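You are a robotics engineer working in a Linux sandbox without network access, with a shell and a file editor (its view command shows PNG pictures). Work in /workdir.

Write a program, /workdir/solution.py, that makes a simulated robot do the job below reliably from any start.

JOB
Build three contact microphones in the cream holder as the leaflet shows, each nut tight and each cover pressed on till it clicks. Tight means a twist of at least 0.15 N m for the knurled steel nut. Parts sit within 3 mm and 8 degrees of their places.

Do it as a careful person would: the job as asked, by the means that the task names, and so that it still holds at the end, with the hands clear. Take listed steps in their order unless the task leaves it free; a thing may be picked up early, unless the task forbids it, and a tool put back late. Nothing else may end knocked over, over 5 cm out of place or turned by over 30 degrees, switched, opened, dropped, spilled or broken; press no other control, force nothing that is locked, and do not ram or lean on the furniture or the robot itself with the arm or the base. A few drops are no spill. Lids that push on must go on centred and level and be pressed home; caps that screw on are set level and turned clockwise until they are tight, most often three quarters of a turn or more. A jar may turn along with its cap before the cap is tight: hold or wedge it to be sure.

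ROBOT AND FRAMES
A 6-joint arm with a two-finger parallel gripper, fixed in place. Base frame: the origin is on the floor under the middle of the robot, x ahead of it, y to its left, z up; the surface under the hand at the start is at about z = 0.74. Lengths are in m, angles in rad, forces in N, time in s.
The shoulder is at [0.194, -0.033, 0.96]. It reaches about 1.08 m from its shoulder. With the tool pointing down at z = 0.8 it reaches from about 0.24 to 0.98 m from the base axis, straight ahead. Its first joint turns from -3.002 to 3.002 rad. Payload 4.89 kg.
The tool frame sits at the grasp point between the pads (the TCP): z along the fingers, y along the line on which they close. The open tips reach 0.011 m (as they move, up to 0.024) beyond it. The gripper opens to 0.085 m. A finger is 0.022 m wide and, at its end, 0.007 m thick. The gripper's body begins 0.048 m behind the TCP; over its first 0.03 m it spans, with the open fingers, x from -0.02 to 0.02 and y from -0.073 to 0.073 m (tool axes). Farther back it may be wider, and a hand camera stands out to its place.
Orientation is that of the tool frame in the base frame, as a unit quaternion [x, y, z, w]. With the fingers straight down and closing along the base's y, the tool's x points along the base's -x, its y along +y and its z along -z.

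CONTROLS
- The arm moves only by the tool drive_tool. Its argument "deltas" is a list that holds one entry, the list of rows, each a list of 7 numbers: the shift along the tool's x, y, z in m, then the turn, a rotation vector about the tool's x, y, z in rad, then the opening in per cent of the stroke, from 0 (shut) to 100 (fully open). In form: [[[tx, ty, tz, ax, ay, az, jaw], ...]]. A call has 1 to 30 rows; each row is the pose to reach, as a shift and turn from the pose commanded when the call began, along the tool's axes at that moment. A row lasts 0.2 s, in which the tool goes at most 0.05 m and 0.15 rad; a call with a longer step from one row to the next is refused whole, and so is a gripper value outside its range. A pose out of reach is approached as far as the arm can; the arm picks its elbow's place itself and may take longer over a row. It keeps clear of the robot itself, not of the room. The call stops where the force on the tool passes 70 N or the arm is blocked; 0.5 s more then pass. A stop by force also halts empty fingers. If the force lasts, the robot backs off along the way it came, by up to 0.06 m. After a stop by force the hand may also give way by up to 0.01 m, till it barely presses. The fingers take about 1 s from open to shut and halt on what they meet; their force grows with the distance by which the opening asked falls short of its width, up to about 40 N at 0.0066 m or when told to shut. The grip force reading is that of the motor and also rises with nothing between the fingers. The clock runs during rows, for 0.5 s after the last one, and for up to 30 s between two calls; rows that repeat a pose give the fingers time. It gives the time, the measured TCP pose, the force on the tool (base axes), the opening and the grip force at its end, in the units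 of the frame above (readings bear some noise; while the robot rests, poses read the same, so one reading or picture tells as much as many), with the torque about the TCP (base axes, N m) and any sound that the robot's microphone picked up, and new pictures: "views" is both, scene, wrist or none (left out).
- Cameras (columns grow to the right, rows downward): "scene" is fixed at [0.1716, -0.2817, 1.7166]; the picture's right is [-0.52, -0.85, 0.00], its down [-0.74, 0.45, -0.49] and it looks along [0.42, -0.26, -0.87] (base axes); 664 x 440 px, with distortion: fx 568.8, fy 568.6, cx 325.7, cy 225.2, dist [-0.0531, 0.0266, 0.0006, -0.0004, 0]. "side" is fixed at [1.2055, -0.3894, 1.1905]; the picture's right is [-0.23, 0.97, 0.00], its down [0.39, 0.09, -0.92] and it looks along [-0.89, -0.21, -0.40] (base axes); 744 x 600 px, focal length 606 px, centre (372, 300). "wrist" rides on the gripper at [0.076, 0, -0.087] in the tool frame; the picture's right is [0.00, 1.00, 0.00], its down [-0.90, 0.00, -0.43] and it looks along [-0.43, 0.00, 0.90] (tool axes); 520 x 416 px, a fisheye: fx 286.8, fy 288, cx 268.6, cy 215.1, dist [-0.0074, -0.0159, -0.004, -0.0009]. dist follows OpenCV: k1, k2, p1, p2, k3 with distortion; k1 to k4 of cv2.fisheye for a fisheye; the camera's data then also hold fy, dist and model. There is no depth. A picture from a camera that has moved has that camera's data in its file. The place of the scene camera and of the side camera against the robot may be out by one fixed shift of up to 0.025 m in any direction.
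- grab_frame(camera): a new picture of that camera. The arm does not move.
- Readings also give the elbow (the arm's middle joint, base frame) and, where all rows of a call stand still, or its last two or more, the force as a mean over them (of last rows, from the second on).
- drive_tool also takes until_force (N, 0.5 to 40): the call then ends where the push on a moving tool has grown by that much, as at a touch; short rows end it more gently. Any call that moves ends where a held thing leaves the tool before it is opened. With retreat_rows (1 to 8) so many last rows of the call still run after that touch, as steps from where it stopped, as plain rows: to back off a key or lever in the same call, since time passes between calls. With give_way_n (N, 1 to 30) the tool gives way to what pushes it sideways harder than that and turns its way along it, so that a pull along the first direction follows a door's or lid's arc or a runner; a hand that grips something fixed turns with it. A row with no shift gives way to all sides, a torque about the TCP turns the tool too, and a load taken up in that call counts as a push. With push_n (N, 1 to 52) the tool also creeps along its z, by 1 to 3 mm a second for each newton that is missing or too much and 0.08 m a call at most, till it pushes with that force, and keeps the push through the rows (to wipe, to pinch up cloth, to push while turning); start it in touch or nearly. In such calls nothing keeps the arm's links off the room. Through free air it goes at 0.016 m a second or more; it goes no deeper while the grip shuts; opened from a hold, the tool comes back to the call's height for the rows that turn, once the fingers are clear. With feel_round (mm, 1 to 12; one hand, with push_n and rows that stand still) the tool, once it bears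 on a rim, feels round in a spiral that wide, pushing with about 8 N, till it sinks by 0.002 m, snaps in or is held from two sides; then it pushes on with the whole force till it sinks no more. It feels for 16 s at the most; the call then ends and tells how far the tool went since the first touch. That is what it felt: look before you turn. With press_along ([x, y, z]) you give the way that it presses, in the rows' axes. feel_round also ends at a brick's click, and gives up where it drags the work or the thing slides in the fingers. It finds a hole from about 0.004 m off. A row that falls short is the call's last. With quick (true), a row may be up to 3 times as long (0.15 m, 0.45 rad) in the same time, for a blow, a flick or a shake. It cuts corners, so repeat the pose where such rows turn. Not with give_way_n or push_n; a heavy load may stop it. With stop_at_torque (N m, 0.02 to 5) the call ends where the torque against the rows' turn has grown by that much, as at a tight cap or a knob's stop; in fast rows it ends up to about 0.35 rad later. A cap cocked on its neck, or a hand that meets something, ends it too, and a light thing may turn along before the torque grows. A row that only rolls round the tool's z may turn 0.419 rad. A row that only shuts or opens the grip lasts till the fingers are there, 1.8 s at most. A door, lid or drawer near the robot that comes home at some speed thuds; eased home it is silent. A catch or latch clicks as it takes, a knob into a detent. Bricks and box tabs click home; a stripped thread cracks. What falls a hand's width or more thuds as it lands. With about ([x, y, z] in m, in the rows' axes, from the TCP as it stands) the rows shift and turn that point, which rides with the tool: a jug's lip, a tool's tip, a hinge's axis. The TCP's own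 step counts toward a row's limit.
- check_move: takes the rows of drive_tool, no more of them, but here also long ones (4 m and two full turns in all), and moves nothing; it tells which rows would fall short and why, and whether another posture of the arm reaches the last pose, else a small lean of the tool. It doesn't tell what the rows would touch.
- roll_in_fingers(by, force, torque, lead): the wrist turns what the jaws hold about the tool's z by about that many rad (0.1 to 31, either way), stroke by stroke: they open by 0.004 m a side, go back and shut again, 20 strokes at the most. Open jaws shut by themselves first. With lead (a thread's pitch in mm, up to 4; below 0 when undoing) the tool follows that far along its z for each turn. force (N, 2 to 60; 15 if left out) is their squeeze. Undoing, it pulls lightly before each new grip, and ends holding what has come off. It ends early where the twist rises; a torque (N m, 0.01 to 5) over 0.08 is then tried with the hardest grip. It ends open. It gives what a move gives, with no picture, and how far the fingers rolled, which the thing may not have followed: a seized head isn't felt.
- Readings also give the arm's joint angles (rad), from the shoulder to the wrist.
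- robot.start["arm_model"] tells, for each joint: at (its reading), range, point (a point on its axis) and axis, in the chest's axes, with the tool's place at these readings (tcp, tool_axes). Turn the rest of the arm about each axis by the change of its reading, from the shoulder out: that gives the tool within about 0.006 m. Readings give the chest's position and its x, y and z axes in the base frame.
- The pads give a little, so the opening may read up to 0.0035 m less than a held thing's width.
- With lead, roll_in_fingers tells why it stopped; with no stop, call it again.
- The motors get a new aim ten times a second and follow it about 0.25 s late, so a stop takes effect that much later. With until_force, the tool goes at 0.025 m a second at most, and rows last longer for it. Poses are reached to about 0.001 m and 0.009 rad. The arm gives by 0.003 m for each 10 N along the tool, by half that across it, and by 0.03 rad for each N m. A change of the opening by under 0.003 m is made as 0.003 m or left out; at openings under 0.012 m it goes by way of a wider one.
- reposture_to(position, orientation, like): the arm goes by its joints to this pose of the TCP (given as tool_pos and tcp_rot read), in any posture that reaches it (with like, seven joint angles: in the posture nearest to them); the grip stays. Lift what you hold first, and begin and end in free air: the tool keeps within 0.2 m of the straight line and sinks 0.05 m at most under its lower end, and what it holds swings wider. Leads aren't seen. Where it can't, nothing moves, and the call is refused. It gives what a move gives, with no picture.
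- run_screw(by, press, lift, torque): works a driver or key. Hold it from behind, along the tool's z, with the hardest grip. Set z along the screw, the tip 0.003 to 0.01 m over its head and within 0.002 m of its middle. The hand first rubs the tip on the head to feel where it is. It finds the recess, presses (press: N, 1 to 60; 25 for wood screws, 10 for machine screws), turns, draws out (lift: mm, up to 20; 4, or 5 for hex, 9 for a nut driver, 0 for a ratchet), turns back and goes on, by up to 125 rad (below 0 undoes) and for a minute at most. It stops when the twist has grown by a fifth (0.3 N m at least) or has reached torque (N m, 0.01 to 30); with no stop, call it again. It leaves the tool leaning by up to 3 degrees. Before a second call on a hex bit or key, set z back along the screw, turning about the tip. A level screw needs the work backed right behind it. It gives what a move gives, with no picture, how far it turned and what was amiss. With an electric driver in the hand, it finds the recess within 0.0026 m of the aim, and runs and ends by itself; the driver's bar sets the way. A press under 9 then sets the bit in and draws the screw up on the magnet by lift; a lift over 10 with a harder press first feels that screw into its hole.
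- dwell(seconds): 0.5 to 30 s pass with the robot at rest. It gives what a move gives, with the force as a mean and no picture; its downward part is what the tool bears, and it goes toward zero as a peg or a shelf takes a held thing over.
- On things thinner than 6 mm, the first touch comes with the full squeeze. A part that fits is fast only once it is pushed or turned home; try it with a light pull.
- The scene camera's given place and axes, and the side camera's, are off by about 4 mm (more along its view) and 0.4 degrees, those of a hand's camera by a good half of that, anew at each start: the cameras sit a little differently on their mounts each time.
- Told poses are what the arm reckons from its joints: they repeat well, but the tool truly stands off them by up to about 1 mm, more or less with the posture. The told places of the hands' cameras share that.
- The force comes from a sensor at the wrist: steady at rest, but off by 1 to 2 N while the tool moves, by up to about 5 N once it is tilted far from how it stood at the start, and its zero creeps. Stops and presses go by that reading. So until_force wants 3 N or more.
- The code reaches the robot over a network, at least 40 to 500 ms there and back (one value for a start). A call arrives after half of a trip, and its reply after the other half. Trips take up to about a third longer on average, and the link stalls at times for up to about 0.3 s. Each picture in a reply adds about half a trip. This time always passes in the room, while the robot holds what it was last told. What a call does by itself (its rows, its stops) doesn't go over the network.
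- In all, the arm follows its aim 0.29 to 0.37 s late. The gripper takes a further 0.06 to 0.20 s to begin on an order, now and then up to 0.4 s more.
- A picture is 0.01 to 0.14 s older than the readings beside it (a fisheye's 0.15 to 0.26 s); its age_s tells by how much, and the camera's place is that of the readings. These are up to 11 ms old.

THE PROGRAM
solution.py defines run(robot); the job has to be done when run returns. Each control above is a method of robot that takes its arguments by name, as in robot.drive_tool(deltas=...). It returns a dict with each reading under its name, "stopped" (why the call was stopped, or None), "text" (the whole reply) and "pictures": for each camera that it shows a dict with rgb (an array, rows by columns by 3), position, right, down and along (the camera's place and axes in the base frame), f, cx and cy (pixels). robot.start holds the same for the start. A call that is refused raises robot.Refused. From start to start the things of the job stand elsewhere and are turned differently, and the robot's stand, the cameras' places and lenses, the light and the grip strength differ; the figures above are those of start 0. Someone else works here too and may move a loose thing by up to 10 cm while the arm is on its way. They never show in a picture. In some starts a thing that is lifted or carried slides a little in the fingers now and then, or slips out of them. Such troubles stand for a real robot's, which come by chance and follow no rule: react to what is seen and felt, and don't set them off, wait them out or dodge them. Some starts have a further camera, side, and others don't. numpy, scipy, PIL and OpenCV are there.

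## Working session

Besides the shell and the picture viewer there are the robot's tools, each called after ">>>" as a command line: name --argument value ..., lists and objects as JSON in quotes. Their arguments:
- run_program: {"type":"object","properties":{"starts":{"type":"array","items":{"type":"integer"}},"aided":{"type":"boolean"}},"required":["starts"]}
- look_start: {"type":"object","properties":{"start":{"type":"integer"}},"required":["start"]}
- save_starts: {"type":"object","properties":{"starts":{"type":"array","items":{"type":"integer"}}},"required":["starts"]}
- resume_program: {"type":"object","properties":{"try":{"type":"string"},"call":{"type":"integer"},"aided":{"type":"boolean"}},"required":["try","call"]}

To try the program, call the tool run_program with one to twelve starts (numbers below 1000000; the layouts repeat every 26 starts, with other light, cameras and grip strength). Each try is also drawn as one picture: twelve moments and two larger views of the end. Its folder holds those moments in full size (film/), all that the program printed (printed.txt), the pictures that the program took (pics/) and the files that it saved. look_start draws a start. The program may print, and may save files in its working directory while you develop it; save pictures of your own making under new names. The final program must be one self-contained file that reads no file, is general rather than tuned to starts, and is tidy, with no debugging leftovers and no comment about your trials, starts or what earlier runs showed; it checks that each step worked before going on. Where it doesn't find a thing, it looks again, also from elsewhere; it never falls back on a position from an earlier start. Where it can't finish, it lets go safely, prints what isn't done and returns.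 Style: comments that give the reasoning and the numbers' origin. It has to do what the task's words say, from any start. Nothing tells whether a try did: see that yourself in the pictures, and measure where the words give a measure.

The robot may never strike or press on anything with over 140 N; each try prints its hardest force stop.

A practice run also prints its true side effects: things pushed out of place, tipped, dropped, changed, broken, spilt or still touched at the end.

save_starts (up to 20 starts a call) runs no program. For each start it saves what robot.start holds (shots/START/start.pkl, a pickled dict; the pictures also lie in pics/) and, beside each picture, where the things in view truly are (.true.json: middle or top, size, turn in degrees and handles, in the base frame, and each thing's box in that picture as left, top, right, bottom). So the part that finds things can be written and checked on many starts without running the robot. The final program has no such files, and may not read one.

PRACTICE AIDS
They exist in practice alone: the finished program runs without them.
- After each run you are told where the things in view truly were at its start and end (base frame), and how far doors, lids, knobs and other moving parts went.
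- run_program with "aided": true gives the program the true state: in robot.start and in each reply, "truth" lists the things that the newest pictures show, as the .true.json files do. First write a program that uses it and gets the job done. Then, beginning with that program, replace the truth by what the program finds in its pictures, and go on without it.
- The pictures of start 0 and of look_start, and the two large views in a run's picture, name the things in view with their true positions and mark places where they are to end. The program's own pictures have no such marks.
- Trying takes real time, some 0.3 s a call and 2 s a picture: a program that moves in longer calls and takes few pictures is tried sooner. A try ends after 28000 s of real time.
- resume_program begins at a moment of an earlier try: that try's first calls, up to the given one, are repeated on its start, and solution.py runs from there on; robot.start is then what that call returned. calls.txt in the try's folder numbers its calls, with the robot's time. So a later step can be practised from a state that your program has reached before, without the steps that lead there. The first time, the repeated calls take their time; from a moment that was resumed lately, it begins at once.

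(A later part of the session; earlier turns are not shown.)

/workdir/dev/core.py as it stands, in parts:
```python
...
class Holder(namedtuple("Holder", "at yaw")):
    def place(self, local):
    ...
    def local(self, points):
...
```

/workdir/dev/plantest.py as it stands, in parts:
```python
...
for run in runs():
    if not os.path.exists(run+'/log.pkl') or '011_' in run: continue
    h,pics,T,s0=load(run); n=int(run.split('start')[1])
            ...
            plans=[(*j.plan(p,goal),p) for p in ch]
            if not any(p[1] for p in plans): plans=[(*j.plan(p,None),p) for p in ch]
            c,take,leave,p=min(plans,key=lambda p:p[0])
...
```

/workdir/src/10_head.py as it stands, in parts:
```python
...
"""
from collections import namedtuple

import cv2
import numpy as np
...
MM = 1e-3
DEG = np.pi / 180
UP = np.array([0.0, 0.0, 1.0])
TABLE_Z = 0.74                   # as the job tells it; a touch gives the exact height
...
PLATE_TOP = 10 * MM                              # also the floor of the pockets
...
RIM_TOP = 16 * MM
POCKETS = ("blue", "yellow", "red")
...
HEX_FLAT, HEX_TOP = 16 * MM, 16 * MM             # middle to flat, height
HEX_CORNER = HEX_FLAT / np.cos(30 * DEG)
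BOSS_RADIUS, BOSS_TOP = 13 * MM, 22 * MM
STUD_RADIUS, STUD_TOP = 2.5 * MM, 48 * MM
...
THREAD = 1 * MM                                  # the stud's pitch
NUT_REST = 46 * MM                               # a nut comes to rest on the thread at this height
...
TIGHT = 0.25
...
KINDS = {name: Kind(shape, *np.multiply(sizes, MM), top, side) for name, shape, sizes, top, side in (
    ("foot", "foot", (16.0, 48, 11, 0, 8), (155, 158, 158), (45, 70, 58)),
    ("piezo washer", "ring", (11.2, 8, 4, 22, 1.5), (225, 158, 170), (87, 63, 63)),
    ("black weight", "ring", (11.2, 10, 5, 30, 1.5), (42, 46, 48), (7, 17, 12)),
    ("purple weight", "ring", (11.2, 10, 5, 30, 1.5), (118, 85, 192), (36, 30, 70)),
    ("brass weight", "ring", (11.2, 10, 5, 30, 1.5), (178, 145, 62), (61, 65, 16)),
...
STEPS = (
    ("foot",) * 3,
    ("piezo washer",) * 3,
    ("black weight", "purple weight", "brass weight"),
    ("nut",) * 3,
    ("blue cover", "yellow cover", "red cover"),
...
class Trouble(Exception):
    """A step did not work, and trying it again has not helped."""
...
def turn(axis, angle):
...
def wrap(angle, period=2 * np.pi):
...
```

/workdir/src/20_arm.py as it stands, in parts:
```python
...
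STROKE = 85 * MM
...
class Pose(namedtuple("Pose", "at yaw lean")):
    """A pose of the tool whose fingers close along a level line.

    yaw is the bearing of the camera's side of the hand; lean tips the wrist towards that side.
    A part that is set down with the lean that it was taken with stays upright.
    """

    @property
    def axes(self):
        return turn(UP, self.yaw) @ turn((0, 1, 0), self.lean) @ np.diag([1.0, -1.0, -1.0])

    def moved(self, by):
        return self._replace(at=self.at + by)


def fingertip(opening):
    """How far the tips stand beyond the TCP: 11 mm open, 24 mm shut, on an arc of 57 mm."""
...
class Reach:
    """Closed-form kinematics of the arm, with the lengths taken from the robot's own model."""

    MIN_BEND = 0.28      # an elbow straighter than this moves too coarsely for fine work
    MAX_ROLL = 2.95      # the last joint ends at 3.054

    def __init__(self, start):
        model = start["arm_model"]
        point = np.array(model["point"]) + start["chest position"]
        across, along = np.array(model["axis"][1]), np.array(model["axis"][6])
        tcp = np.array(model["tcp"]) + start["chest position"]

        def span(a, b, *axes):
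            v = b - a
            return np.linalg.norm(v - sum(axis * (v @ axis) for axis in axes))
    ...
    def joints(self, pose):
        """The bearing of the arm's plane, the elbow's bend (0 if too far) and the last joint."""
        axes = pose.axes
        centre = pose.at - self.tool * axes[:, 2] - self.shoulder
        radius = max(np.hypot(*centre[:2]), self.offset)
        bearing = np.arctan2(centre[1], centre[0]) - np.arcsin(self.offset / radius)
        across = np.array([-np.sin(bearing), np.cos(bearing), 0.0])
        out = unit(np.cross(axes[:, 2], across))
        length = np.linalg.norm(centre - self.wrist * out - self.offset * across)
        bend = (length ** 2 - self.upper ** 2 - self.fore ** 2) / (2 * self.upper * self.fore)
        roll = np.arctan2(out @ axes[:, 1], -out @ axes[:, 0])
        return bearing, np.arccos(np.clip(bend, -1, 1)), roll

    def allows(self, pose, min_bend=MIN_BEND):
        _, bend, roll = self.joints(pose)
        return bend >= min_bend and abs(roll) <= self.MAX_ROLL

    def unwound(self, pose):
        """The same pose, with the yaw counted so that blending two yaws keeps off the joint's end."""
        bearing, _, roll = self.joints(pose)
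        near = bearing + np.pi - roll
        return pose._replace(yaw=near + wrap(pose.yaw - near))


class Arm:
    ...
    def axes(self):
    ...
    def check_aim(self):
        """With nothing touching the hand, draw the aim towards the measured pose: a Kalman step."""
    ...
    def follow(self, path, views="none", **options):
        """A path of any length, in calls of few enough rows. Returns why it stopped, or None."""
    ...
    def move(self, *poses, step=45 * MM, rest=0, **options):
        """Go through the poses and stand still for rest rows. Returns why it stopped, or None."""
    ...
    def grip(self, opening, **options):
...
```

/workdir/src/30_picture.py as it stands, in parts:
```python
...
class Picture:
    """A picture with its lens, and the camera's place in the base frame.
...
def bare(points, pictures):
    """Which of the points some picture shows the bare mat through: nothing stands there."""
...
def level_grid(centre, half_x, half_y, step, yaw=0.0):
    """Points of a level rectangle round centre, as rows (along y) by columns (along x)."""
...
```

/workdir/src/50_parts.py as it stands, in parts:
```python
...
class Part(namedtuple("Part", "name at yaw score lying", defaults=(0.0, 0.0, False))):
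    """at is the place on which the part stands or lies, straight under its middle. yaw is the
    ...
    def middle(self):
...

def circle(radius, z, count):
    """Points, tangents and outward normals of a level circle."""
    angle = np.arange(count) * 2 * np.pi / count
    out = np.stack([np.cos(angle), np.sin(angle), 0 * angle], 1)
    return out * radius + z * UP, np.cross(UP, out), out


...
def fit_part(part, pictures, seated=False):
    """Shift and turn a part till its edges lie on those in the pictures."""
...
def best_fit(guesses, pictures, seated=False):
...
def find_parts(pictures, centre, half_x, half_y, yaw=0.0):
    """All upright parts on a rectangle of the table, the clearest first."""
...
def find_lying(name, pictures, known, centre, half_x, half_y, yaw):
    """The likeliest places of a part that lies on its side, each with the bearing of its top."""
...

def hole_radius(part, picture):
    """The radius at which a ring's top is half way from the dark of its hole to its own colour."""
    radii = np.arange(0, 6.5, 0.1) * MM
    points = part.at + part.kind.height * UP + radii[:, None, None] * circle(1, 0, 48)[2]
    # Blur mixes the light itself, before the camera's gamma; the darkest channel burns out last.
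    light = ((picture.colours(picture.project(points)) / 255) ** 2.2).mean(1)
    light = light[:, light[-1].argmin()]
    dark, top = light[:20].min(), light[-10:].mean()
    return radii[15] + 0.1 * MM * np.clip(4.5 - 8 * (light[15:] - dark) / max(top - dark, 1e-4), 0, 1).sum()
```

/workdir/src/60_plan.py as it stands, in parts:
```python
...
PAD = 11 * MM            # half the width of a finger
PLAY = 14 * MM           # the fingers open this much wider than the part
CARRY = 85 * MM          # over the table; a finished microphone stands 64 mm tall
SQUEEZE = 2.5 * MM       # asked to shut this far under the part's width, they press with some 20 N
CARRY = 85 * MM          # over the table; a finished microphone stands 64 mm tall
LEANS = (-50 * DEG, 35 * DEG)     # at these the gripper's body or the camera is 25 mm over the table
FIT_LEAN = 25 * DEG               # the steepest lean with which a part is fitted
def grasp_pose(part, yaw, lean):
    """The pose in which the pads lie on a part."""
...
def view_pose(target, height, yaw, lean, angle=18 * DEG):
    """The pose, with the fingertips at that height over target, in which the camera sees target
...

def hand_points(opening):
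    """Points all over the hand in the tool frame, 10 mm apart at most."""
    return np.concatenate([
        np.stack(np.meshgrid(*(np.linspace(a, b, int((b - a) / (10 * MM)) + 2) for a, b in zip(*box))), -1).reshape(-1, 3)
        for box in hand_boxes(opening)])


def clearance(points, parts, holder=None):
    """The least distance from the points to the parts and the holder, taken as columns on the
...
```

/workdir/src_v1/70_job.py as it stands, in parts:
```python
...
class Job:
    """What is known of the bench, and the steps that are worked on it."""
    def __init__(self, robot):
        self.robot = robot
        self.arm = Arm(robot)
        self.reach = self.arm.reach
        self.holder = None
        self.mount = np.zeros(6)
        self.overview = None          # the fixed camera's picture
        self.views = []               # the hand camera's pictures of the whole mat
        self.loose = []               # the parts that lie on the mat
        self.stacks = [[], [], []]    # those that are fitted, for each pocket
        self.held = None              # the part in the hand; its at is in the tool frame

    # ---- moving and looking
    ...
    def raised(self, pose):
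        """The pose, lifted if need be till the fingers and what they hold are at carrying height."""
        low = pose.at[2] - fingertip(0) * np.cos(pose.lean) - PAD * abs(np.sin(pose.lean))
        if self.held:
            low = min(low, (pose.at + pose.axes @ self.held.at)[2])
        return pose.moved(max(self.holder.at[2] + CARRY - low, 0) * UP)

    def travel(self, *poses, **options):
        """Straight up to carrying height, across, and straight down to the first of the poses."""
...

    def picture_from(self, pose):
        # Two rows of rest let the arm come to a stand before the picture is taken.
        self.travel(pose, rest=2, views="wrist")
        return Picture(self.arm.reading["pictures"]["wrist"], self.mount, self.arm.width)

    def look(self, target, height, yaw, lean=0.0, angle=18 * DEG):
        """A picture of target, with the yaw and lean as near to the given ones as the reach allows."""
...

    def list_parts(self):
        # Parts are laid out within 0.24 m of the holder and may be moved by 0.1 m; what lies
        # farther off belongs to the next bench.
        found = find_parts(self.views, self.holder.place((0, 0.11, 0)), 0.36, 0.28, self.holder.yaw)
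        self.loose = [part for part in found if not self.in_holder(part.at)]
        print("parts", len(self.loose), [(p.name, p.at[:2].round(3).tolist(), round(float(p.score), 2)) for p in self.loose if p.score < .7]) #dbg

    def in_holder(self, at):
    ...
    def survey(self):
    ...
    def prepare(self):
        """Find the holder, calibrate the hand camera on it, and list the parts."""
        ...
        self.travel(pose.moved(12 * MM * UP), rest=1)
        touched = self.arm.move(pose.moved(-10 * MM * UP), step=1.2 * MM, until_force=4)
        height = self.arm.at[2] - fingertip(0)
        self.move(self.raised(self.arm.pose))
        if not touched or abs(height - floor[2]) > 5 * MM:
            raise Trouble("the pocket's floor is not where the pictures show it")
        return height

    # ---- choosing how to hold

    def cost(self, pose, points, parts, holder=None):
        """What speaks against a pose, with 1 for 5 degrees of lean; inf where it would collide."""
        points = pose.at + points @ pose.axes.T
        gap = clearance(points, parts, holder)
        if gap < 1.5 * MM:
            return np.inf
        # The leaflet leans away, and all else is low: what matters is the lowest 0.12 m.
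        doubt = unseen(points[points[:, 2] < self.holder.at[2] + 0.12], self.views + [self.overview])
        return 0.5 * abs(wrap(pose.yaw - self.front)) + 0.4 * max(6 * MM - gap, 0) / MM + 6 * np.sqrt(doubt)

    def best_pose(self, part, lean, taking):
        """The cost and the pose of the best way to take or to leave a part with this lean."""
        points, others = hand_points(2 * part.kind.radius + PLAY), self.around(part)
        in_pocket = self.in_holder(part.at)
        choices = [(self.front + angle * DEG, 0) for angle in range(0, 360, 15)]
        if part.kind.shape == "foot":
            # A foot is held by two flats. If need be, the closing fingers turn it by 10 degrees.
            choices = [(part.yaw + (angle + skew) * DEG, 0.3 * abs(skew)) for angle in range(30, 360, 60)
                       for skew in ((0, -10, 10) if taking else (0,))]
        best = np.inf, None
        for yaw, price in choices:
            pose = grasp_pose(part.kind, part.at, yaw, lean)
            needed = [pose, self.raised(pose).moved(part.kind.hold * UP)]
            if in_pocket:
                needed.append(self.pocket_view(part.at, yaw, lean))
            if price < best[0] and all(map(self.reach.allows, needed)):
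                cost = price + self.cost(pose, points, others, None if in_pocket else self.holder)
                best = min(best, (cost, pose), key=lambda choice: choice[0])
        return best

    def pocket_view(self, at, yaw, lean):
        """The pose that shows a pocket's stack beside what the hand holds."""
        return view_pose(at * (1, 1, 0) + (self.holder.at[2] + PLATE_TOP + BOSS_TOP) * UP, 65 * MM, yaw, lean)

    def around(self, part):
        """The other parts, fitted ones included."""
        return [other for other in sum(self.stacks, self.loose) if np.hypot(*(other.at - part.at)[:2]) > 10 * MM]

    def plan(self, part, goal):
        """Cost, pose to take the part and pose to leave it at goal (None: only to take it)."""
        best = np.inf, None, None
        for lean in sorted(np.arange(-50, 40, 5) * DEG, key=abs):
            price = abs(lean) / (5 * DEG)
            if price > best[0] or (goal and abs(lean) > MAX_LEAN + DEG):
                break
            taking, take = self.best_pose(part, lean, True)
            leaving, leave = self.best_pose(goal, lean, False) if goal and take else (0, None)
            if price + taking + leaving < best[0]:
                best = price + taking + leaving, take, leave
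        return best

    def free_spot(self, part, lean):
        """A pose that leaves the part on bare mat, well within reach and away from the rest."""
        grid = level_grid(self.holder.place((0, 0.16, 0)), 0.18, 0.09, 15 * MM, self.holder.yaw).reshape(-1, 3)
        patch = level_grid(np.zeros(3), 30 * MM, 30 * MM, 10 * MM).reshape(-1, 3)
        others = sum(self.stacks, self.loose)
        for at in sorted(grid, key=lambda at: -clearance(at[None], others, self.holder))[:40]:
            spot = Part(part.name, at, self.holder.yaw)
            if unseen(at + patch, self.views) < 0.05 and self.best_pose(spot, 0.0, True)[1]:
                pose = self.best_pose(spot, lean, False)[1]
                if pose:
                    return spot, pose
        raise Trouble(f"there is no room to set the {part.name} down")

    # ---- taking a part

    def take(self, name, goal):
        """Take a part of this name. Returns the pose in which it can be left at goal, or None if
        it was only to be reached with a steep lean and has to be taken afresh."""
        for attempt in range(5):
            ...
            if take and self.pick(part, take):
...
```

```bash
cd /workdir && python3 - <<'E'
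def sub(p,a,b):
    s=open(p).read(); assert s.count(a)==1,(p,a,s.count(a)); open(p,'w').write(s.replace(a,b))
p='src/20_arm.py'
sub(p,'''    MAX_ROLL = 2.95      # the last joint ends at 3.054
''','''    MAX_ROLL = 2.95      # the last joint ends at 3.054
    MIN_WRIST = 0.13     # the wrist is 0.06 in radius and has to pass over the tallest parts
''')
sub(p,'''        """The bearing of the arm's plane, the elbow's bend (0 if too far) and the last joint."""''',
'''        """The bearing of the arm's plane, the elbow's bend (0 if the pose is too far off), the
        last joint's angle, and the height of the forearm's end."""''')
sub(p,'''        length = np.linalg.norm(centre - self.wrist * out - self.offset * across)
        bend = (length ** 2 - self.upper''','''        end = centre - self.wrist * out - self.offset * across
        bend = (end @ end - self.upper''')
sub(p,"np.arccos(np.clip(bend, -1, 1)), roll\n","np.arccos(np.clip(bend, -1, 1)), roll, self.shoulder[2] + end[2]\n")
sub(p,'''        _, bend, roll = self.joints(pose)
        return bend >= min_bend and abs(roll) <= self.MAX_ROLL''','''        _, bend, roll, height = self.joints(pose)
        return bend >= min_bend and abs(roll) <= self.MAX_ROLL and height >= TABLE_Z + self.MIN_WRIST''')
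sub(p,"bearing, _, roll = self.joints(pose)","bearing, _, roll, _ = self.joints(pose)")

s=open('src/70_job.py').read()
head=s[:s.index('    # ---- choosing how to hold')]
head=head.replace('''        self.held = None              # the part in the hand; its at is in the tool frame
''','''        self.held = None              # the part in the hand, as it was before it was taken
        self.grasp = np.zeros(3)      # where its middle is in the tool frame
        self.hole = np.inf            # how wide the hole of the last ring looked before it was taken
''')
head=head.replace("(pose.at + pose.axes @ self.held.at)[2])","(pose.at + pose.axes @ self.grasp)[2] - self.held.kind.middle)")
head=head.replace('''    def picture_from(self, pose):
        # Two rows of rest let the arm come to a stand before the picture is taken.
        self.travel(pose, rest=2, views="wrist")
        return Picture(self.arm.reading["pictures"]["wrist"], self.mount, self.arm.width)
''','''    def picture(self):
        """The hand camera's picture from the last call."""
        return Picture(self.arm.reading["pictures"]["wrist"], self.mount, self.arm.width)

    def picture_from(self, pose):
        # Two rows of rest let the arm come to a stand before the picture is taken.
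        self.travel(pose, rest=2, views="wrist")
        return self.picture()
''')
head=head.replace('''    def list_parts(self):
        # Parts are laid out within 0.24 m of the holder and may be moved by 0.1 m; what lies
        # farther off belongs to the next bench.
        found = find_parts(self.views, self.holder.place((0, 0.11, 0)), 0.36, 0.28, self.holder.yaw)
        self.loose = [part for part in found if not self.in_holder(part.at)]
''','''    @property
    def bench(self):
        """The rectangle in which parts are looked for: middle, half sizes and turn. They are laid
        out within 0.24 m of the holder and may be moved by 0.1 m; beyond that is the next bench."""
        return self.holder.place((0, 0.11, 0)), 0.36, 0.28, self.holder.yaw

    def list_parts(self):
        self.loose = [part for part in find_parts(self.views, *self.bench) if not self.in_holder(part.at)]
''')
tail='''    # ---- choosing how to hold

    def cost(self, part, pose, taking):
        """What speaks against taking or leaving a part in this pose, with 1 for as much as 5
        degrees of lean do; inf if the pose is out of reach or the hand would collide."""
        in_pocket = self.in_holder(part.at)
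        needed = [pose, self.raised(pose).moved(part.kind.hold * UP)]
        if in_pocket and not taking:
            needed.append(self.pocket_view(part.at, pose.yaw, pose.lean))
        if not all(map(self.reach.allows, needed)):
            return np.inf
        points = pose.at + hand_points(2 * part.kind.radius + PLAY) @ pose.axes.T
        gap = clearance(points, self.around(part), None if in_pocket else self.holder)
        if gap < 1.5 * MM:
            return np.inf
        # Things that are not modelled can only stand where no picture shows the mat. They are
        # all lower than 0.12 m but for the leaflet, which rises from 0.12 m behind the pockets.
        doubt = 1 - bare(points[points[:, 2] < self.holder.at[2] + 0.12], self.views + [self.overview]).mean()
        behind = -0.12 - self.holder.local(pose.at - self.reach.tool * pose.axes[:, 2])[1]
        return (0.5 * abs(wrap(pose.yaw - self.front)) + 0.4 * max(6 * MM - gap, 0) / MM
                + 6 * np.sqrt(doubt) + 0.2 * max(behind, 0) / MM)

    def best_pose(self, part, lean, taking, yaws=None):
        """The cost and the pose of the best way to take or to leave a part with this lean."""
        if part.kind.shape == "foot" and not part.lying:
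            # A foot is held by two flats. If need be, the closing fingers turn it by 10 degrees.
            choices = [(0.3 * abs(skew), part.yaw + (angle + skew) * DEG, 0.0)
                       for skew in ((0, -10, 10) if taking else (0,)) for angle in range(30, 360, 60)]
        else:
            # Upright pads may stand 4 mm off the middle, to take a part that lies against something.
            choices = [(0.8 * abs(shift), yaw, shift * MM) for shift in ((0, -4, 4) if taking and not lean else (0,))
                       for yaw in yaws or self.front + np.arange(0, 360, 15) * DEG]
        best = np.inf, None
        for price, yaw, shift in choices:
            if price < best[0]:
                pose = grasp_pose(part, yaw, lean).moved(turn(UP, yaw) @ (shift, 0, 0))
                best = min(best, (price + self.cost(part, pose, taking), pose), key=lambda choice: choice[0])
        return best

    def pocket_view(self, at, yaw, lean):
        """The pose that shows a pocket's stack beside what the hand holds."""
        return view_pose(at * (1, 1, 0) + (self.holder.at[2] + PLATE_TOP + BOSS_TOP) * UP, 65 * MM, yaw, lean)

    def around(self, part):
        """The other parts, fitted ones included."""
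        return [other for other in sum(self.stacks, self.loose) if np.hypot(*(other.at - part.at)[:2]) > 10 * MM]

    def plan(self, part, goal=None):
        """Cost, pose to take the part and, if there is a goal, pose to leave it there."""
        best = np.inf, None, None
        yaws = (part.yaw, part.yaw + np.pi) if part.lying else None
        for lean in sorted(np.linspace(*LEANS, 18).round(9), key=abs):
            price = abs(lean) / (5 * DEG)
            if price > best[0] or (goal and abs(lean) > FIT_LEAN + DEG):
                break
            taking, take = self.best_pose(part, lean, True, yaws)
            leaving, leave = self.best_pose(goal, lean, False) if goal and take else (0, None)
            if price + taking + leaving < best[0]:
                best = price + taking + leaving, take, leave
        return best

    def free_spot(self, name, leans):
        """A place on bare mat, away from the rest, and a yaw that leaves room for all the leans."""
        grid = level_grid(self.holder.place((0, 0.16, 0)), 0.19, 0.08, 30 * MM, self.holder.yaw).reshape(-1, 3)
        patch = level_grid(np.zeros(3), 30 * MM, 30 * MM, 10 * MM).reshape(-1, 3)
        others, choices = sum(self.stacks, self.loose), []
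        for at in sorted(grid, key=lambda at: -clearance(at[None], others, self.holder)):
            if len(choices) < 100 and bare(at + patch, self.views).mean() > 0.95:
                spot = Part(name, at)
                for yaw in self.front + np.arange(0, 360, 30) * DEG:
                    cost = sum(self.cost(spot, grasp_pose(spot, yaw, lean), False) for lean in leans)
                    choices += [(cost, at, yaw)] * int(cost < np.inf)
        if not choices:
            raise Trouble(f"there is no room to set the {name} down")
        return min(choices, key=lambda choice: choice[0])[1:]

    # ---- taking a part and laying it down

    def spare(self, name):
        """The loose parts of this name. Of more than are needed, the nearest are this bench's."""
        needed = sum(STEPS, ()).count(name) - [part.name for part in sum(self.stacks, [])].count(name)
        return sorted((part for part in self.loose if part.name == name),
                      key=lambda part: np.linalg.norm(part.at - self.holder.at))[:needed]

    def take(self, goal):
        """Take a part for goal. Returns the pose in which it can be left there, or None if it
        could only be reached with a steep lean and has to be taken afresh."""
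        for _ in range(5):
            choices = self.spare(goal.name)
            plans = [(*self.plan(part, goal), part) for part in choices]
            if not any(take for _, take, _, _ in plans):
                plans = [(*self.plan(part), part) for part in choices]
            cost, take, leave, part = min(plans, key=lambda plan: plan[0], default=(np.inf, None, None, None))
            print("plan", goal.name, round(cost, 1), take and (take.at.round(3), round(take.yaw / DEG), round(take.lean / DEG)), leave and round(leave.yaw / DEG)) #dbg
            if take and self.pick(part, take):
                return leave
            if choices:
                self.survey()
            else:
                self.recover(goal.name, np.inf)
        raise Trouble(f"no {goal.name} could be found and taken")

    def pick(self, part, plan):
        """Look at the part again and grip it. False if the bench has changed or the grip failed."""
        kind = part.kind
        self.arm.opening = 2 * kind.radius + PLAY
        picture = self.look(part.at, CARRY, plan.yaw, plan.lean)
        seen = fit_part(part, [picture])
        strangers = [other for other in find_parts([picture], part.at, 0.07, 0.07) if other.score > 0.7
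                     and not self.in_holder(other.at) and not listed(other, self.loose + [part])]
        print(" look", round(seen.score, 2), ((seen.at - part.at) * 1e3).round(1), strangers) #dbg
        if seen.score < (0.35 if part.lying else 0.5):
            return False
        if kind.shape == "ring" and not part.lying:
            self.hole = hole_radius(seen, picture)
        pose = Pose(seen.at + turn(UP, seen.yaw - part.yaw) @ (plan.at - part.at), plan.yaw + seen.yaw - part.yaw, plan.lean)
        # One picture does not tell a newcomer's kind for sure, so it is taken to be the tallest.
        if clearance(pose.at + hand_points(self.arm.opening) @ pose.axes.T,
                     [other._replace(name="foot") for other in strangers]) < 3 * MM:
            return False
        # The last 50 mm are those in which a finger could meet something.
        self.travel(pose.moved(50 * MM * UP))
        if self.arm.move(pose, step=5 * MM, rest=1, until_force=5) and self.arm.at[2] > pose.at[2] + 2 * MM:
            print(" blocked", self.arm.at - pose.at) #dbg
            return False
        self.arm.grip(2 * kind.radius - SQUEEZE, views="wrist")
        print(" grip", self.arm.width, self.arm.reading["grasp_force"], self.arm.reading["force"], round(self.hole * 1e3, 2)) #dbg
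        if not self.grips(part):
            self.arm.grip(2 * kind.radius + PLAY)
            return False
        self.loose = [other for other in self.loose if other is not part]
        # The fingers centre the part between them; the picture tells where it sits across the pads.
        self.held, self.grasp = seen, self.arm.axes.T @ (seen.middle - self.arm.at) * (1, 0, 1)
        if not part.lying:
            self.see_held(self.picture(), lifted=False)
        return True

    def grips(self, part):
        """The fingers press, and are as far apart as the part is wide (a lying foot, over its corners)."""
        extra = 2 * (HEX_CORNER - HEX_FLAT) * (part.lying and part.kind.shape == "foot")
        return self.arm.reading["grasp_force"] > 6 and -2 * MM < self.arm.width - 2 * part.kind.radius < 2 * MM + extra

    def see_held(self, picture, lifted=True, seated=False):
        """Correct grasp by the picture. False if the part is not seen upright between the fingers."""
        (at, axes), yaw = picture.tool, self.arm.pose.yaw
        outward = turn(UP, yaw)[:, 0]
        held = Part(self.held.name, at + axes @ self.grasp - self.held.kind.middle * UP, yaw + 90 * DEG)
        seen = best_fit((held._replace(at=held.at + shift * MM * outward) for shift in (0, -2, 2, 4)), [picture], seated)
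        shift = seen.at - held.at
        # A part that has slid down in the fingers looks like one that is nearer to the camera's side.
        if lifted and shift @ outward > 0.8 * MM:
            sight = seen.at + 2 * seen.kind.middle * UP - picture.at
            shift -= sight * (shift @ outward) / (sight @ outward)
        print(" held" if lifted else " gripped", round(seen.score, 2), (turn(UP, -yaw) @ shift * 1e3).round(2), round(wrap(seen.yaw - held.yaw, 60 * DEG) / DEG, 1)) #dbg
        if seen.score < 0.45 or np.hypot(*shift[:2]) > 2.5 * MM:
            return False
        self.grasp = self.grasp + axes.T @ shift
        return True

    def release(self):
        self.arm.grip(2 * self.held.kind.radius + PLAY)
        self.arm.check_aim()
        self.held = None

    def set_aside(self, tip=0.0):
        """Put the held part down on the mat, tipped by that angle. Returns the hand's yaw."""
        part, lean = self.held, self.arm.pose.lean
        if self.arm.reading["grasp_force"] < 6:
            raise Slipped
        at, yaw = self.free_spot(part.name, {lean + tip, lean, 0.0})
        pose = Pose(at, yaw, lean + tip)
        pose = pose.moved(-pose.axes @ self.grasp)
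        print(" aside", at.round(3), round(yaw / DEG), round(pose.lean / DEG)) #dbg
        # From this height neither part nor pads touch the mat, however the part is tipped.
        self.travel(pose.moved((np.hypot(part.kind.radius, part.kind.middle) + 8 * MM) * UP), rest=1)
        self.arm.move(pose, step=2 * MM, until_force=4)
        self.move(self.arm.pose.moved(0.5 * MM * UP))
        self.release()
        if not tip and not part.lying:
            self.loose.append(Part(part.name, at, yaw + 90 * DEG))
        return yaw

    def fetch_far_parts(self):
        """Parts that are only reached with a steep lean are stood nearer before the building
        begins: later the studs may be in the way of the leaning hand."""
        for _ in range(5):
            plans = [(self.plan(part)[1], part) for part in self.loose
                     if not any(self.best_pose(part, lean * DEG, True)[1] for lean in (0, -10, 10, -20, 20))]
            take, part = next((plan for plan in plans if plan[0]), (None, None))
            if not take:
                return
            print("fetch", part.name, (take.at.round(3), round(take.yaw / DEG), round(take.lean / DEG))) #dbg
            try:
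                if self.pick(part, take):
                    self.set_aside()
                else:
                    self.survey()
            except Slipped:
                self.recover(part.name, self.hole + WIDER)

    # ---- parts that have fallen

    def recover(self, name, widest):
        """Find a part that was dropped or is missing, and stand it the right way up.

        A ring counts as upside down if its hole looks wider than widest.
        """
        self.held = None
        others, heading = list(self.loose), None
        for _ in range(10):
            self.survey()
            part = next((part for part in self.loose if part.name == name and not listed(part, others)), None)
            if part:
                picture = self.look(part.at, CARRY, self.front)
                seen = fit_part(part, [picture])
                hole = hole_radius(seen, picture) if part.kind.shape == "ring" else 0.0
                print("recover", name, seen.at.round(4), round(seen.score, 2), round(hole * 1e3, 2), round(widest * 1e3, 2)) #dbg
                if hole <= widest:
                    return
                # If the other side proves wider still, the ring is turned back.
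                widest = hole - WIDER
            else:
                part = self.find_fallen(name)
                if not part:
                    return
                # The ends of a ring or a cover look alike from above.
                if heading is not None and part.kind.shape != "foot" and np.cos(part.yaw - heading) < 0:
                    part = part._replace(yaw=part.yaw + np.pi)
            try:
                heading = self.tip(part)
            except Slipped:
                self.held = heading = None
        raise Trouble(f"the {name} could not be stood up again")

    def find_fallen(self, name):
        """A part that lies on its side, confirmed by two closer looks; None if there is none."""
        found = find_lying(name, self.views, self.loose, *self.bench)
        print(" lying", [(p.at.round(3).tolist(), round(p.yaw / DEG), round(float(p.score), 2)) for p in found[:5]]) #dbg
        for part in [part for part in found if part.score > 0.35 and not self.in_holder(part.at)][:3]:
            part = fit_part(part, [self.look(part.at, CARRY, self.front + swing * DEG) for swing in (-50, 50)])
            print(" fallen", part.at.round(4), round(part.yaw / DEG), round(part.score, 2)) #dbg
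            if part.score > 0.45:
                return part
        return None

    def tip(self, part):
        """Give a lying or upturned part a quarter turn towards upright: take it with the hand
        leaning one way and put it down leaning the other. Where the hand cannot lean so, the
        part is only carried to a free place. Returns the bearing of its top afterwards."""
        low, high = LEANS
        if part.lying:
            # Within 15 degrees of upright, a part falls into place by itself.
            ways = [(high - 75 * DEG, 75 * DEG, [part.yaw + np.pi]), (high, -75 * DEG, [part.yaw])]
        else:
            ways = [(low, high - low, None)]
        _, take, tip = min(((*self.best_pose(part, lean, True, yaws), tip) for lean, tip, yaws in ways), key=lambda way: way[0])
        if not take:
            take, tip = self.plan(part)[1], 0.0
        if not take:
            raise Trouble(f"the fallen {part.name} is out of reach")
        print("tip", part.name, part.lying, (take.at.round(3), round(take.yaw / DEG), round(take.lean / DEG)), round(tip / DEG)) #dbg
        if not self.pick(part, take):
            return part.yaw if part.lying else None
        return self.set_aside(tip) + (part.yaw - take.yaw if part.lying else np.pi)

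    # ---- fitting a part

    def goal(self, name, pocket):
        """The part as it is to sit in the pocket."""
        stack = self.stacks[pocket]
        at = stack[0].at if stack else self.holder.pocket(pocket)
        return Part(name, at + KINDS[name].seat * UP, self.holder.yaw)

    def fit(self, name, pocket):
        """Take a part and fit it; whatever goes amiss, the part is laid down and taken afresh."""
        goal, stack = self.goal(name, pocket), self.stacks[pocket]
        for _ in range(8):
            try:
                leave = self.take(goal)
                if leave and self.put(goal, stack, leave):
                    return
                self.set_aside()
            except Slipped:
                print(" slipped", self.arm.width, self.arm.at) #dbg
                self.recover(name, self.hole + WIDER)
        raise Trouble(f"the {name} would not go into the {POCKETS[pocket]} pocket")

    def put(self, goal, stack, leave):
        """Carry the held part to its pocket, bring it home and check it. False if it is still held."""
        kind, clicks = goal.kind, self.arm.clicks
        view = self.pocket_view(goal.at, leave.yaw, leave.lean)
        for _ in range(2):
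            # The same picture shows the held part and the foot, so the camera's own errors cancel.
            picture = self.picture_from(view)
            if not self.grips(goal) or not self.see_held(picture):
                return False
            if stack:
                foot = fit_part(stack[0], [picture], seated=True)
                print(" foot", round(foot.score, 2), ((foot.at - stack[0].at) * 1e3).round(2)) #dbg
                if foot.score > 0.4 and np.linalg.norm(foot.at - stack[0].at) < 1.5 * MM:
                    goal = goal._replace(at=foot.at + kind.seat * UP)
            height = self.lower(goal, leave)
            if height < 1.2 * MM:
                break
        else:
            return False
        if goal.name == "nut" and height < -2.5 * MM:
            # The thread takes a nut only one way up. Upside down it slides on past its rest.
            others = list(self.loose)
            self.set_aside()
            self.loose, self.hole = others, -np.inf
            raise Slipped
        self.release()
        if goal.name == "nut":
            self.screw(goal)
        elif kind.shape == "cover":
            self.press(goal, clicks)
        stack.append(self.check(goal, view))
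        return True

    def lower(self, goal, leave):
        """Let the held part down till it bears. Returns how much higher than it should it then stands."""
        kind = goal.kind
        # Heights over its seat: where the part meets the rim or the stud, and where it comes to rest.
        entry = RIM_TOP - PLATE_TOP if kind.shape == "foot" else STUD_TOP - kind.seat
        rest = NUT_REST - kind.seat if goal.name == "nut" else 1.2 * MM if kind.shape == "cover" else 0.0
        seat = leave._replace(at=goal.middle - leave.axes @ self.grasp)

        def height():
            return (self.arm.at + self.arm.axes @ self.grasp - goal.middle)[2] - rest

        # 7 mm of room, in case the part slides in the fingers on the way.
        self.travel(seat.moved((entry + 7 * MM) * UP), rest=1)
        # The second, firmer push takes a part down a chamfer on which the first one has stopped.
        for force in (4, 8):
            stopped = self.arm.move(seat.moved((rest - 4 * MM) * UP), step=2 * MM, until_force=force)
            print(" lower", force, bool(stopped), round(height() * 1e3, 2), self.arm.reading["force"], self.arm.width) #dbg
            if height() < 1.2 * MM:
                break
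        else:
            self.arm.move(self.arm.pose, views="wrist")
            self.see_held(self.picture(), seated=True)
            print(" height", round(height() * 1e3, 2)) #dbg
        if not self.grips(goal):
            raise Slipped
        return height()

    def check(self, goal, view):
        """The part as it is seen in its pocket, if need be from a second and a third side."""
        for swing in (0, 50, -50):
            picture = self.look(goal.at, CARRY, view.yaw + swing * DEG) if swing else self.picture_from(view)
            seen = fit_part(goal, [picture], seated=True)
            print(" check", round(seen.score, 2), ((seen.at - goal.at) * 1e3).round(2), round(wrap(seen.yaw - goal.yaw, 60 * DEG) / DEG, 1)) #dbg
            if seen.score > 0.45 and np.linalg.norm(seen.at - goal.at) < 2 * MM:
                return seen
        raise Slipped

    def press(self, goal, clicks):
        """Push a cover home with the shut fingers, harder by steps, till one more click is heard.
        Held by its sides it would slide through the pads at some 20 N."""
        top = goal.at + (goal.kind.height + 1.2 * MM) * UP
        poses = []
        for lean in (0, -5, 5, -10, 10, -15, 15, -20, 20, -25, 25):
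            for swing in (0, 30, -30, 60, -60, 90, -90):
                # Leaning fingers press with one corner, and that goes on the middle.
                pose = Pose(top, self.front + swing * DEG, lean * DEG)
                poses.append(pose.moved(-pose.axes @ (np.sign(lean) * PAD, 0, fingertip(0))))
        pose = next(pose for pose in poses if self.reach.allows(self.raised(pose)))
        self.move(self.raised(self.arm.pose))
        self.arm.opening = 0
        self.move(self.arm.pose, rest=4)
        self.travel(pose.moved(4 * MM * UP), rest=1)
        zero, aim = np.array(self.arm.reading["force"]), pose
        # The arm gives 0.3 mm for each newton, so a step of 3 mm adds up to 10 N. Covers take 45 N at most.
        while self.arm.clicks == clicks and (push := self.arm.reading["force"] - zero)[2] < 55:
            if self.arm.at[2] < pose.at[2] - 6 * MM:
                break
            # It gives half as much across: yielding so keeps the push straight.
            aim = aim.moved(push * (0.15 * MM, 0.15 * MM, 0) - 3 * MM * UP)
            self.arm.move(aim, step=1.5 * MM, rest=2)
            print(" press", (self.arm.reading["force"] - zero).round(1), ((self.arm.at - pose.at) * 1e3).round(1), self.arm.clicks - clicks) #dbg
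        self.move(pose.moved(5 * MM * UP), step=4 * MM, rest=1)
        if self.arm.clicks == clicks:
            raise Trouble(f"the {goal.name} did not click")

    def stroke(self, goal):
        """The lean, and the first and last yaw, of the longest clockwise turn round a stud."""
        others, points = self.around(goal), hand_points(2 * goal.kind.radius + PLAY)
        best = 0.0, None
        for lean in np.array([0, 4, 8, 12, 16, 20]) * DEG:
            poses = [self.reach.unwound(grasp_pose(goal, yaw, lean)) for yaw in np.arange(0, 360, 5) * DEG]
            yaws = []
            for pose in sorted(poses, key=lambda pose: -pose.yaw):
                clear = self.reach.allows(pose) and clearance(pose.at + points @ pose.axes.T, others) > 3 * MM
                yaws = yaws + [pose.yaw] if clear else []
                # An upright hand is the better one unless the lean gains much.
                if yaws and (worth := (yaws[0] - yaws[-1]) * (1 - lean / (40 * DEG))) > best[0]:
                    best = worth, (lean, yaws[0], yaws[-1])
        if best[0] < 20 * DEG:
            raise Trouble("there is no room to turn a nut")
        return best[1]

    def screw(self, goal):
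        """Run the nut down its stud, stroke by stroke, and tighten it. It takes six turns."""
        width = 2 * goal.kind.radius
        lean, first, last = self.stroke(goal)
        print(" stroke", round(lean / DEG), round(first / DEG), round(last / DEG)) #dbg

        def pose(yaw, sunk=0.0):
            # The pads are tall enough to take the nut anywhere on its way from this one height.
            return grasp_pose(goal, yaw, lean).moved((1 * MM - sunk) * UP)

        def swing(start, end, lead=0.0, **options):
            count = int(abs(end - start) / (0.4 if lean == 0 else 0.13)) + 1
            yaws = np.linspace(start, end, count + 1)[1:]
            return self.arm.follow([pose(yaw, lead * (start - yaw) / (2 * np.pi)) for yaw in yaws], **options)

        def regrip(yaw, opening):
            self.arm.grip(width + 9 * MM)
            self.move(pose(self.arm.pose.yaw), step=3 * MM, rest=1)
            swing(self.arm.pose.yaw, yaw)
            self.arm.check_aim()
            self.arm.grip(opening)

        def tighten(start):
            """Twist on in small steps with the full grip, reading the torque at rest."""
            regrip(start, 0)
            zero, twists = self.arm.reading["wrist_torque"][2], []
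            for yaw in np.arange(start, max(last, start - 90 * DEG), -2.5 * DEG)[1:]:
                self.arm.move(pose(yaw), rest=2)
                twists.append(self.arm.reading["wrist_torque"][2] - zero)
                # A nut that turns freely for 25 degrees has not seated yet.
                if twists[-1] > TIGHT or (len(twists) > 10 and max(twists) < 0.08):
                    break
            print(" twist", np.round(twists, 2)) #dbg
            return twists[-1] > TIGHT

        turned = 0.0
        for _ in range(int(9 * 2 * np.pi / (first - last)) + 3):
            # A light grip, which slips round the knurl before it can harm the thread.
            regrip(first, width - 1.7 * MM)
            stopped = swing(first, last, THREAD, stop_at_torque=0.1)
            turned += first - self.arm.pose.yaw
            print(" turn", round(turned / 2 / np.pi, 2), self.arm.width, self.arm.reading["grasp_force"], self.arm.reading["force"], self.arm.reading["wrist_torque"], stopped and stopped[:50]) #dbg
            # Before the fifth turn a rise in torque cannot be the nut's seating.
            if stopped and "torque" in stopped and turned > 5 * 2 * np.pi:
                if tighten(min(first, max(self.arm.pose.yaw, last + 90 * DEG))):
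                    self.arm.grip(width + PLAY)
                    self.arm.check_aim()
                    return
        self.arm.grip(width + PLAY)
        raise Trouble("a nut did not come tight")

    def stand_clear(self):
        """Lay down what is held, and take the open hand up and away from the holder."""
        try:
            if self.held:
                self.set_aside()
        except (Trouble, Slipped):
            pass
        self.held = None
        self.move(self.raised(self.arm.pose))
        self.arm.opening = STROKE
        self.look(self.holder.place((0, 0.15, 0)), 0.2, self.front)


def run(robot):
    job = Job(robot)
    try:
        job.prepare()
        job.fetch_far_parts()
        for step in STEPS:
            for pocket, name in enumerate(step):
                job.fit(name, pocket)
        print("All three microphones are built.")
    except (Trouble, robot.Refused) as trouble:
        left = [f"{name} ({POCKETS[pocket]} pocket)" for k, step in enumerate(STEPS)
                for pocket, name in enumerate(step) if k >= len(job.stacks[pocket])]
        print(f"Stopped: {trouble}. Not fitted: {', '.join(left)}.")
    try:
        if job.holder:
            job.stand_clear()
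    except (Trouble, robot.Refused) as trouble:
        print(f"The hand could not be taken clear: {trouble}.")
'''
open('src/70_job.py','w').write(head+tail)
s=open('src/50_parts.py').read()
s=s.replace('''def circle(radius, z, count):''','''def listed(part, parts):
    """Whether one of the parts stands in this part's place."""
    return any(np.linalg.norm(part.at - other.at) < 8 * MM for other in parts)


def circle(radius, z, count):''')
s=s.replace('''def hole_radius(''','''# Upside down, a ring's hole looks 0.3 to 0.5 mm wider; two looks at one side differ by under 0.1.
WIDER = 0.15 * MM


def hole_radius(''')
open('src/50_parts.py','w').write(s)
s=open('src/60_plan.py').read()
s=s.replace("def hand_points(","@lru_cache\ndef hand_points(")
open('src/60_plan.py','w').write(s)
sub('src/10_head.py',"from collections import namedtuple\n","from collections import namedtuple\nfrom functools import lru_cache\n")
E
sed -i "s/j.plan(p,None)/j.plan(p)/; s/'011_' in run/'011_' in run/" dev/plantest.py; ./py dev/plantest.py 2>&1 | cut -c1-200
```

```text
0 8s [51. 90.] 70 123 -64/5 90>75 90 60/5>105 75>75 60 90/5>105 105>60 90 90/5>105 90>75 90 75/5>105 [(0, 285, -50)]
1 7s [22. 37.] 121 110 70/20 90>75 75 90>105 15>75 165 90>105 90>60 150 15>105 30>75 105 90>105 [(0, 275, -60)]
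2 8s [36. 74.] 83 122 89/5 105 135 90>-45 90 90 75>-45 90 90 15/5>105 180/-5 120 90>-45 [(0, 275, -55)]
3 5s [36. 27.] 78 88/10 120/15 90>75 90/10 90/-10>-45 120/30>RELAY 90/-5>-90 90/15>105 90>75 -0/10 15/15>105 90>75 90/-5>-90 165/15>105 [(16, 175, 75)]
4 7s [15. 71.] 89 -97 96 90>75 90 -30>105 90>75 90 105>105 90>60 150 30>105 75>75 15 -0>120 [(0, 275, -60)]
5 9s [12. 54.] 116 101 136 90 15 90>105 -0 90 45 30 90 105 -0>75 90>75 90>105 [(0, 270, -65)]
6 9s [15. 26.] 123 27 124 90>75 90 90>105 60>75 -0 120>105 150 90 90>105 90>60 90 105>105 [(0, 280, -55)]
7 5s [20. 66.] 95 137/5 130/20 90>75 15>60 -180/10>105 90>75 90/5 90/10>105 90>75 105/5 -135/10>105 30>75 90/5 15/10>105 [(8, 185, 55)]
8 9s [ 6. 87.] 138 121 85 90>60 15 90/-5>105 90>75 90 90>105 90>60 150 90>105 90>60 90 -0>105 [(0, 280, -50)]
9 8s [15. 30.] 91 103 37 90>60 90 90>120 75>60 105 15>105 90>60 90 105>105 15>60 135 105>105 [(0, 285, -50)]
10 5s [25. 51.] 38 151/10 -43/-40>RELAY 90 90/10 90/15>105 105 90/10 90/15>105 90>105 90/10 60/15 90 30/10 0/15>105 [(16, 175, 75)]
11 7s [43. 23.] 140 61 56 90 90 135/5 90 90 30 90 105 -0 -0 90 90 [(0, 285, -50)]
12 8s [ 36. 106.] 83>30 120 2>150 45>45 90 90>135 60>60 90 30>120 90>45 75 90>105 75>45 0>75 90>120 [(0, 280, -55)]
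13 7s [42. 41.] 114 82 101/15 90>75 90 -90/5>105 90>75 150 30/5>105 90>75 30 15/5>105 0>75 105 15/5>120 [(0, 275, -55)]
{'name': 'microphone leaflet', 'centre': [0.442, -0.997, 0.873], 'size': [0.42, 0.193, 0.265], 'yaw': 165.0, 'tilt': 0, 'foot_top_z': [0.74, 1.005]}
```

```bash
cd /workdir && ls && cat build.sh py && wc -l src/*.py
```

```text
__pycache__
build.sh
dev
pics
py
runs
shots
solution.py
src
src_v1
start0
tmp
#!/bin/sh
# usage: build.sh [extra dev files appended]
cd /workdir
cat src/*.py > dev/core.py
cat src/*.py "$@" > solution.py
python3 -m py_compile solution.py && wc -l solution.py
#!/bin/sh
cd /workdir; cat src/*.py > dev/core.py; PYTHONPATH=/workdir/dev:$PYTHONPATH exec python3 "$@"
   93 src/10_head.py
  193 src/20_arm.py
  123 src/30_picture.py
   89 src/40_holder.py
  222 src/50_parts.py
   64 src/60_plan.py
  638 src/70_job.py
 1422 total
```

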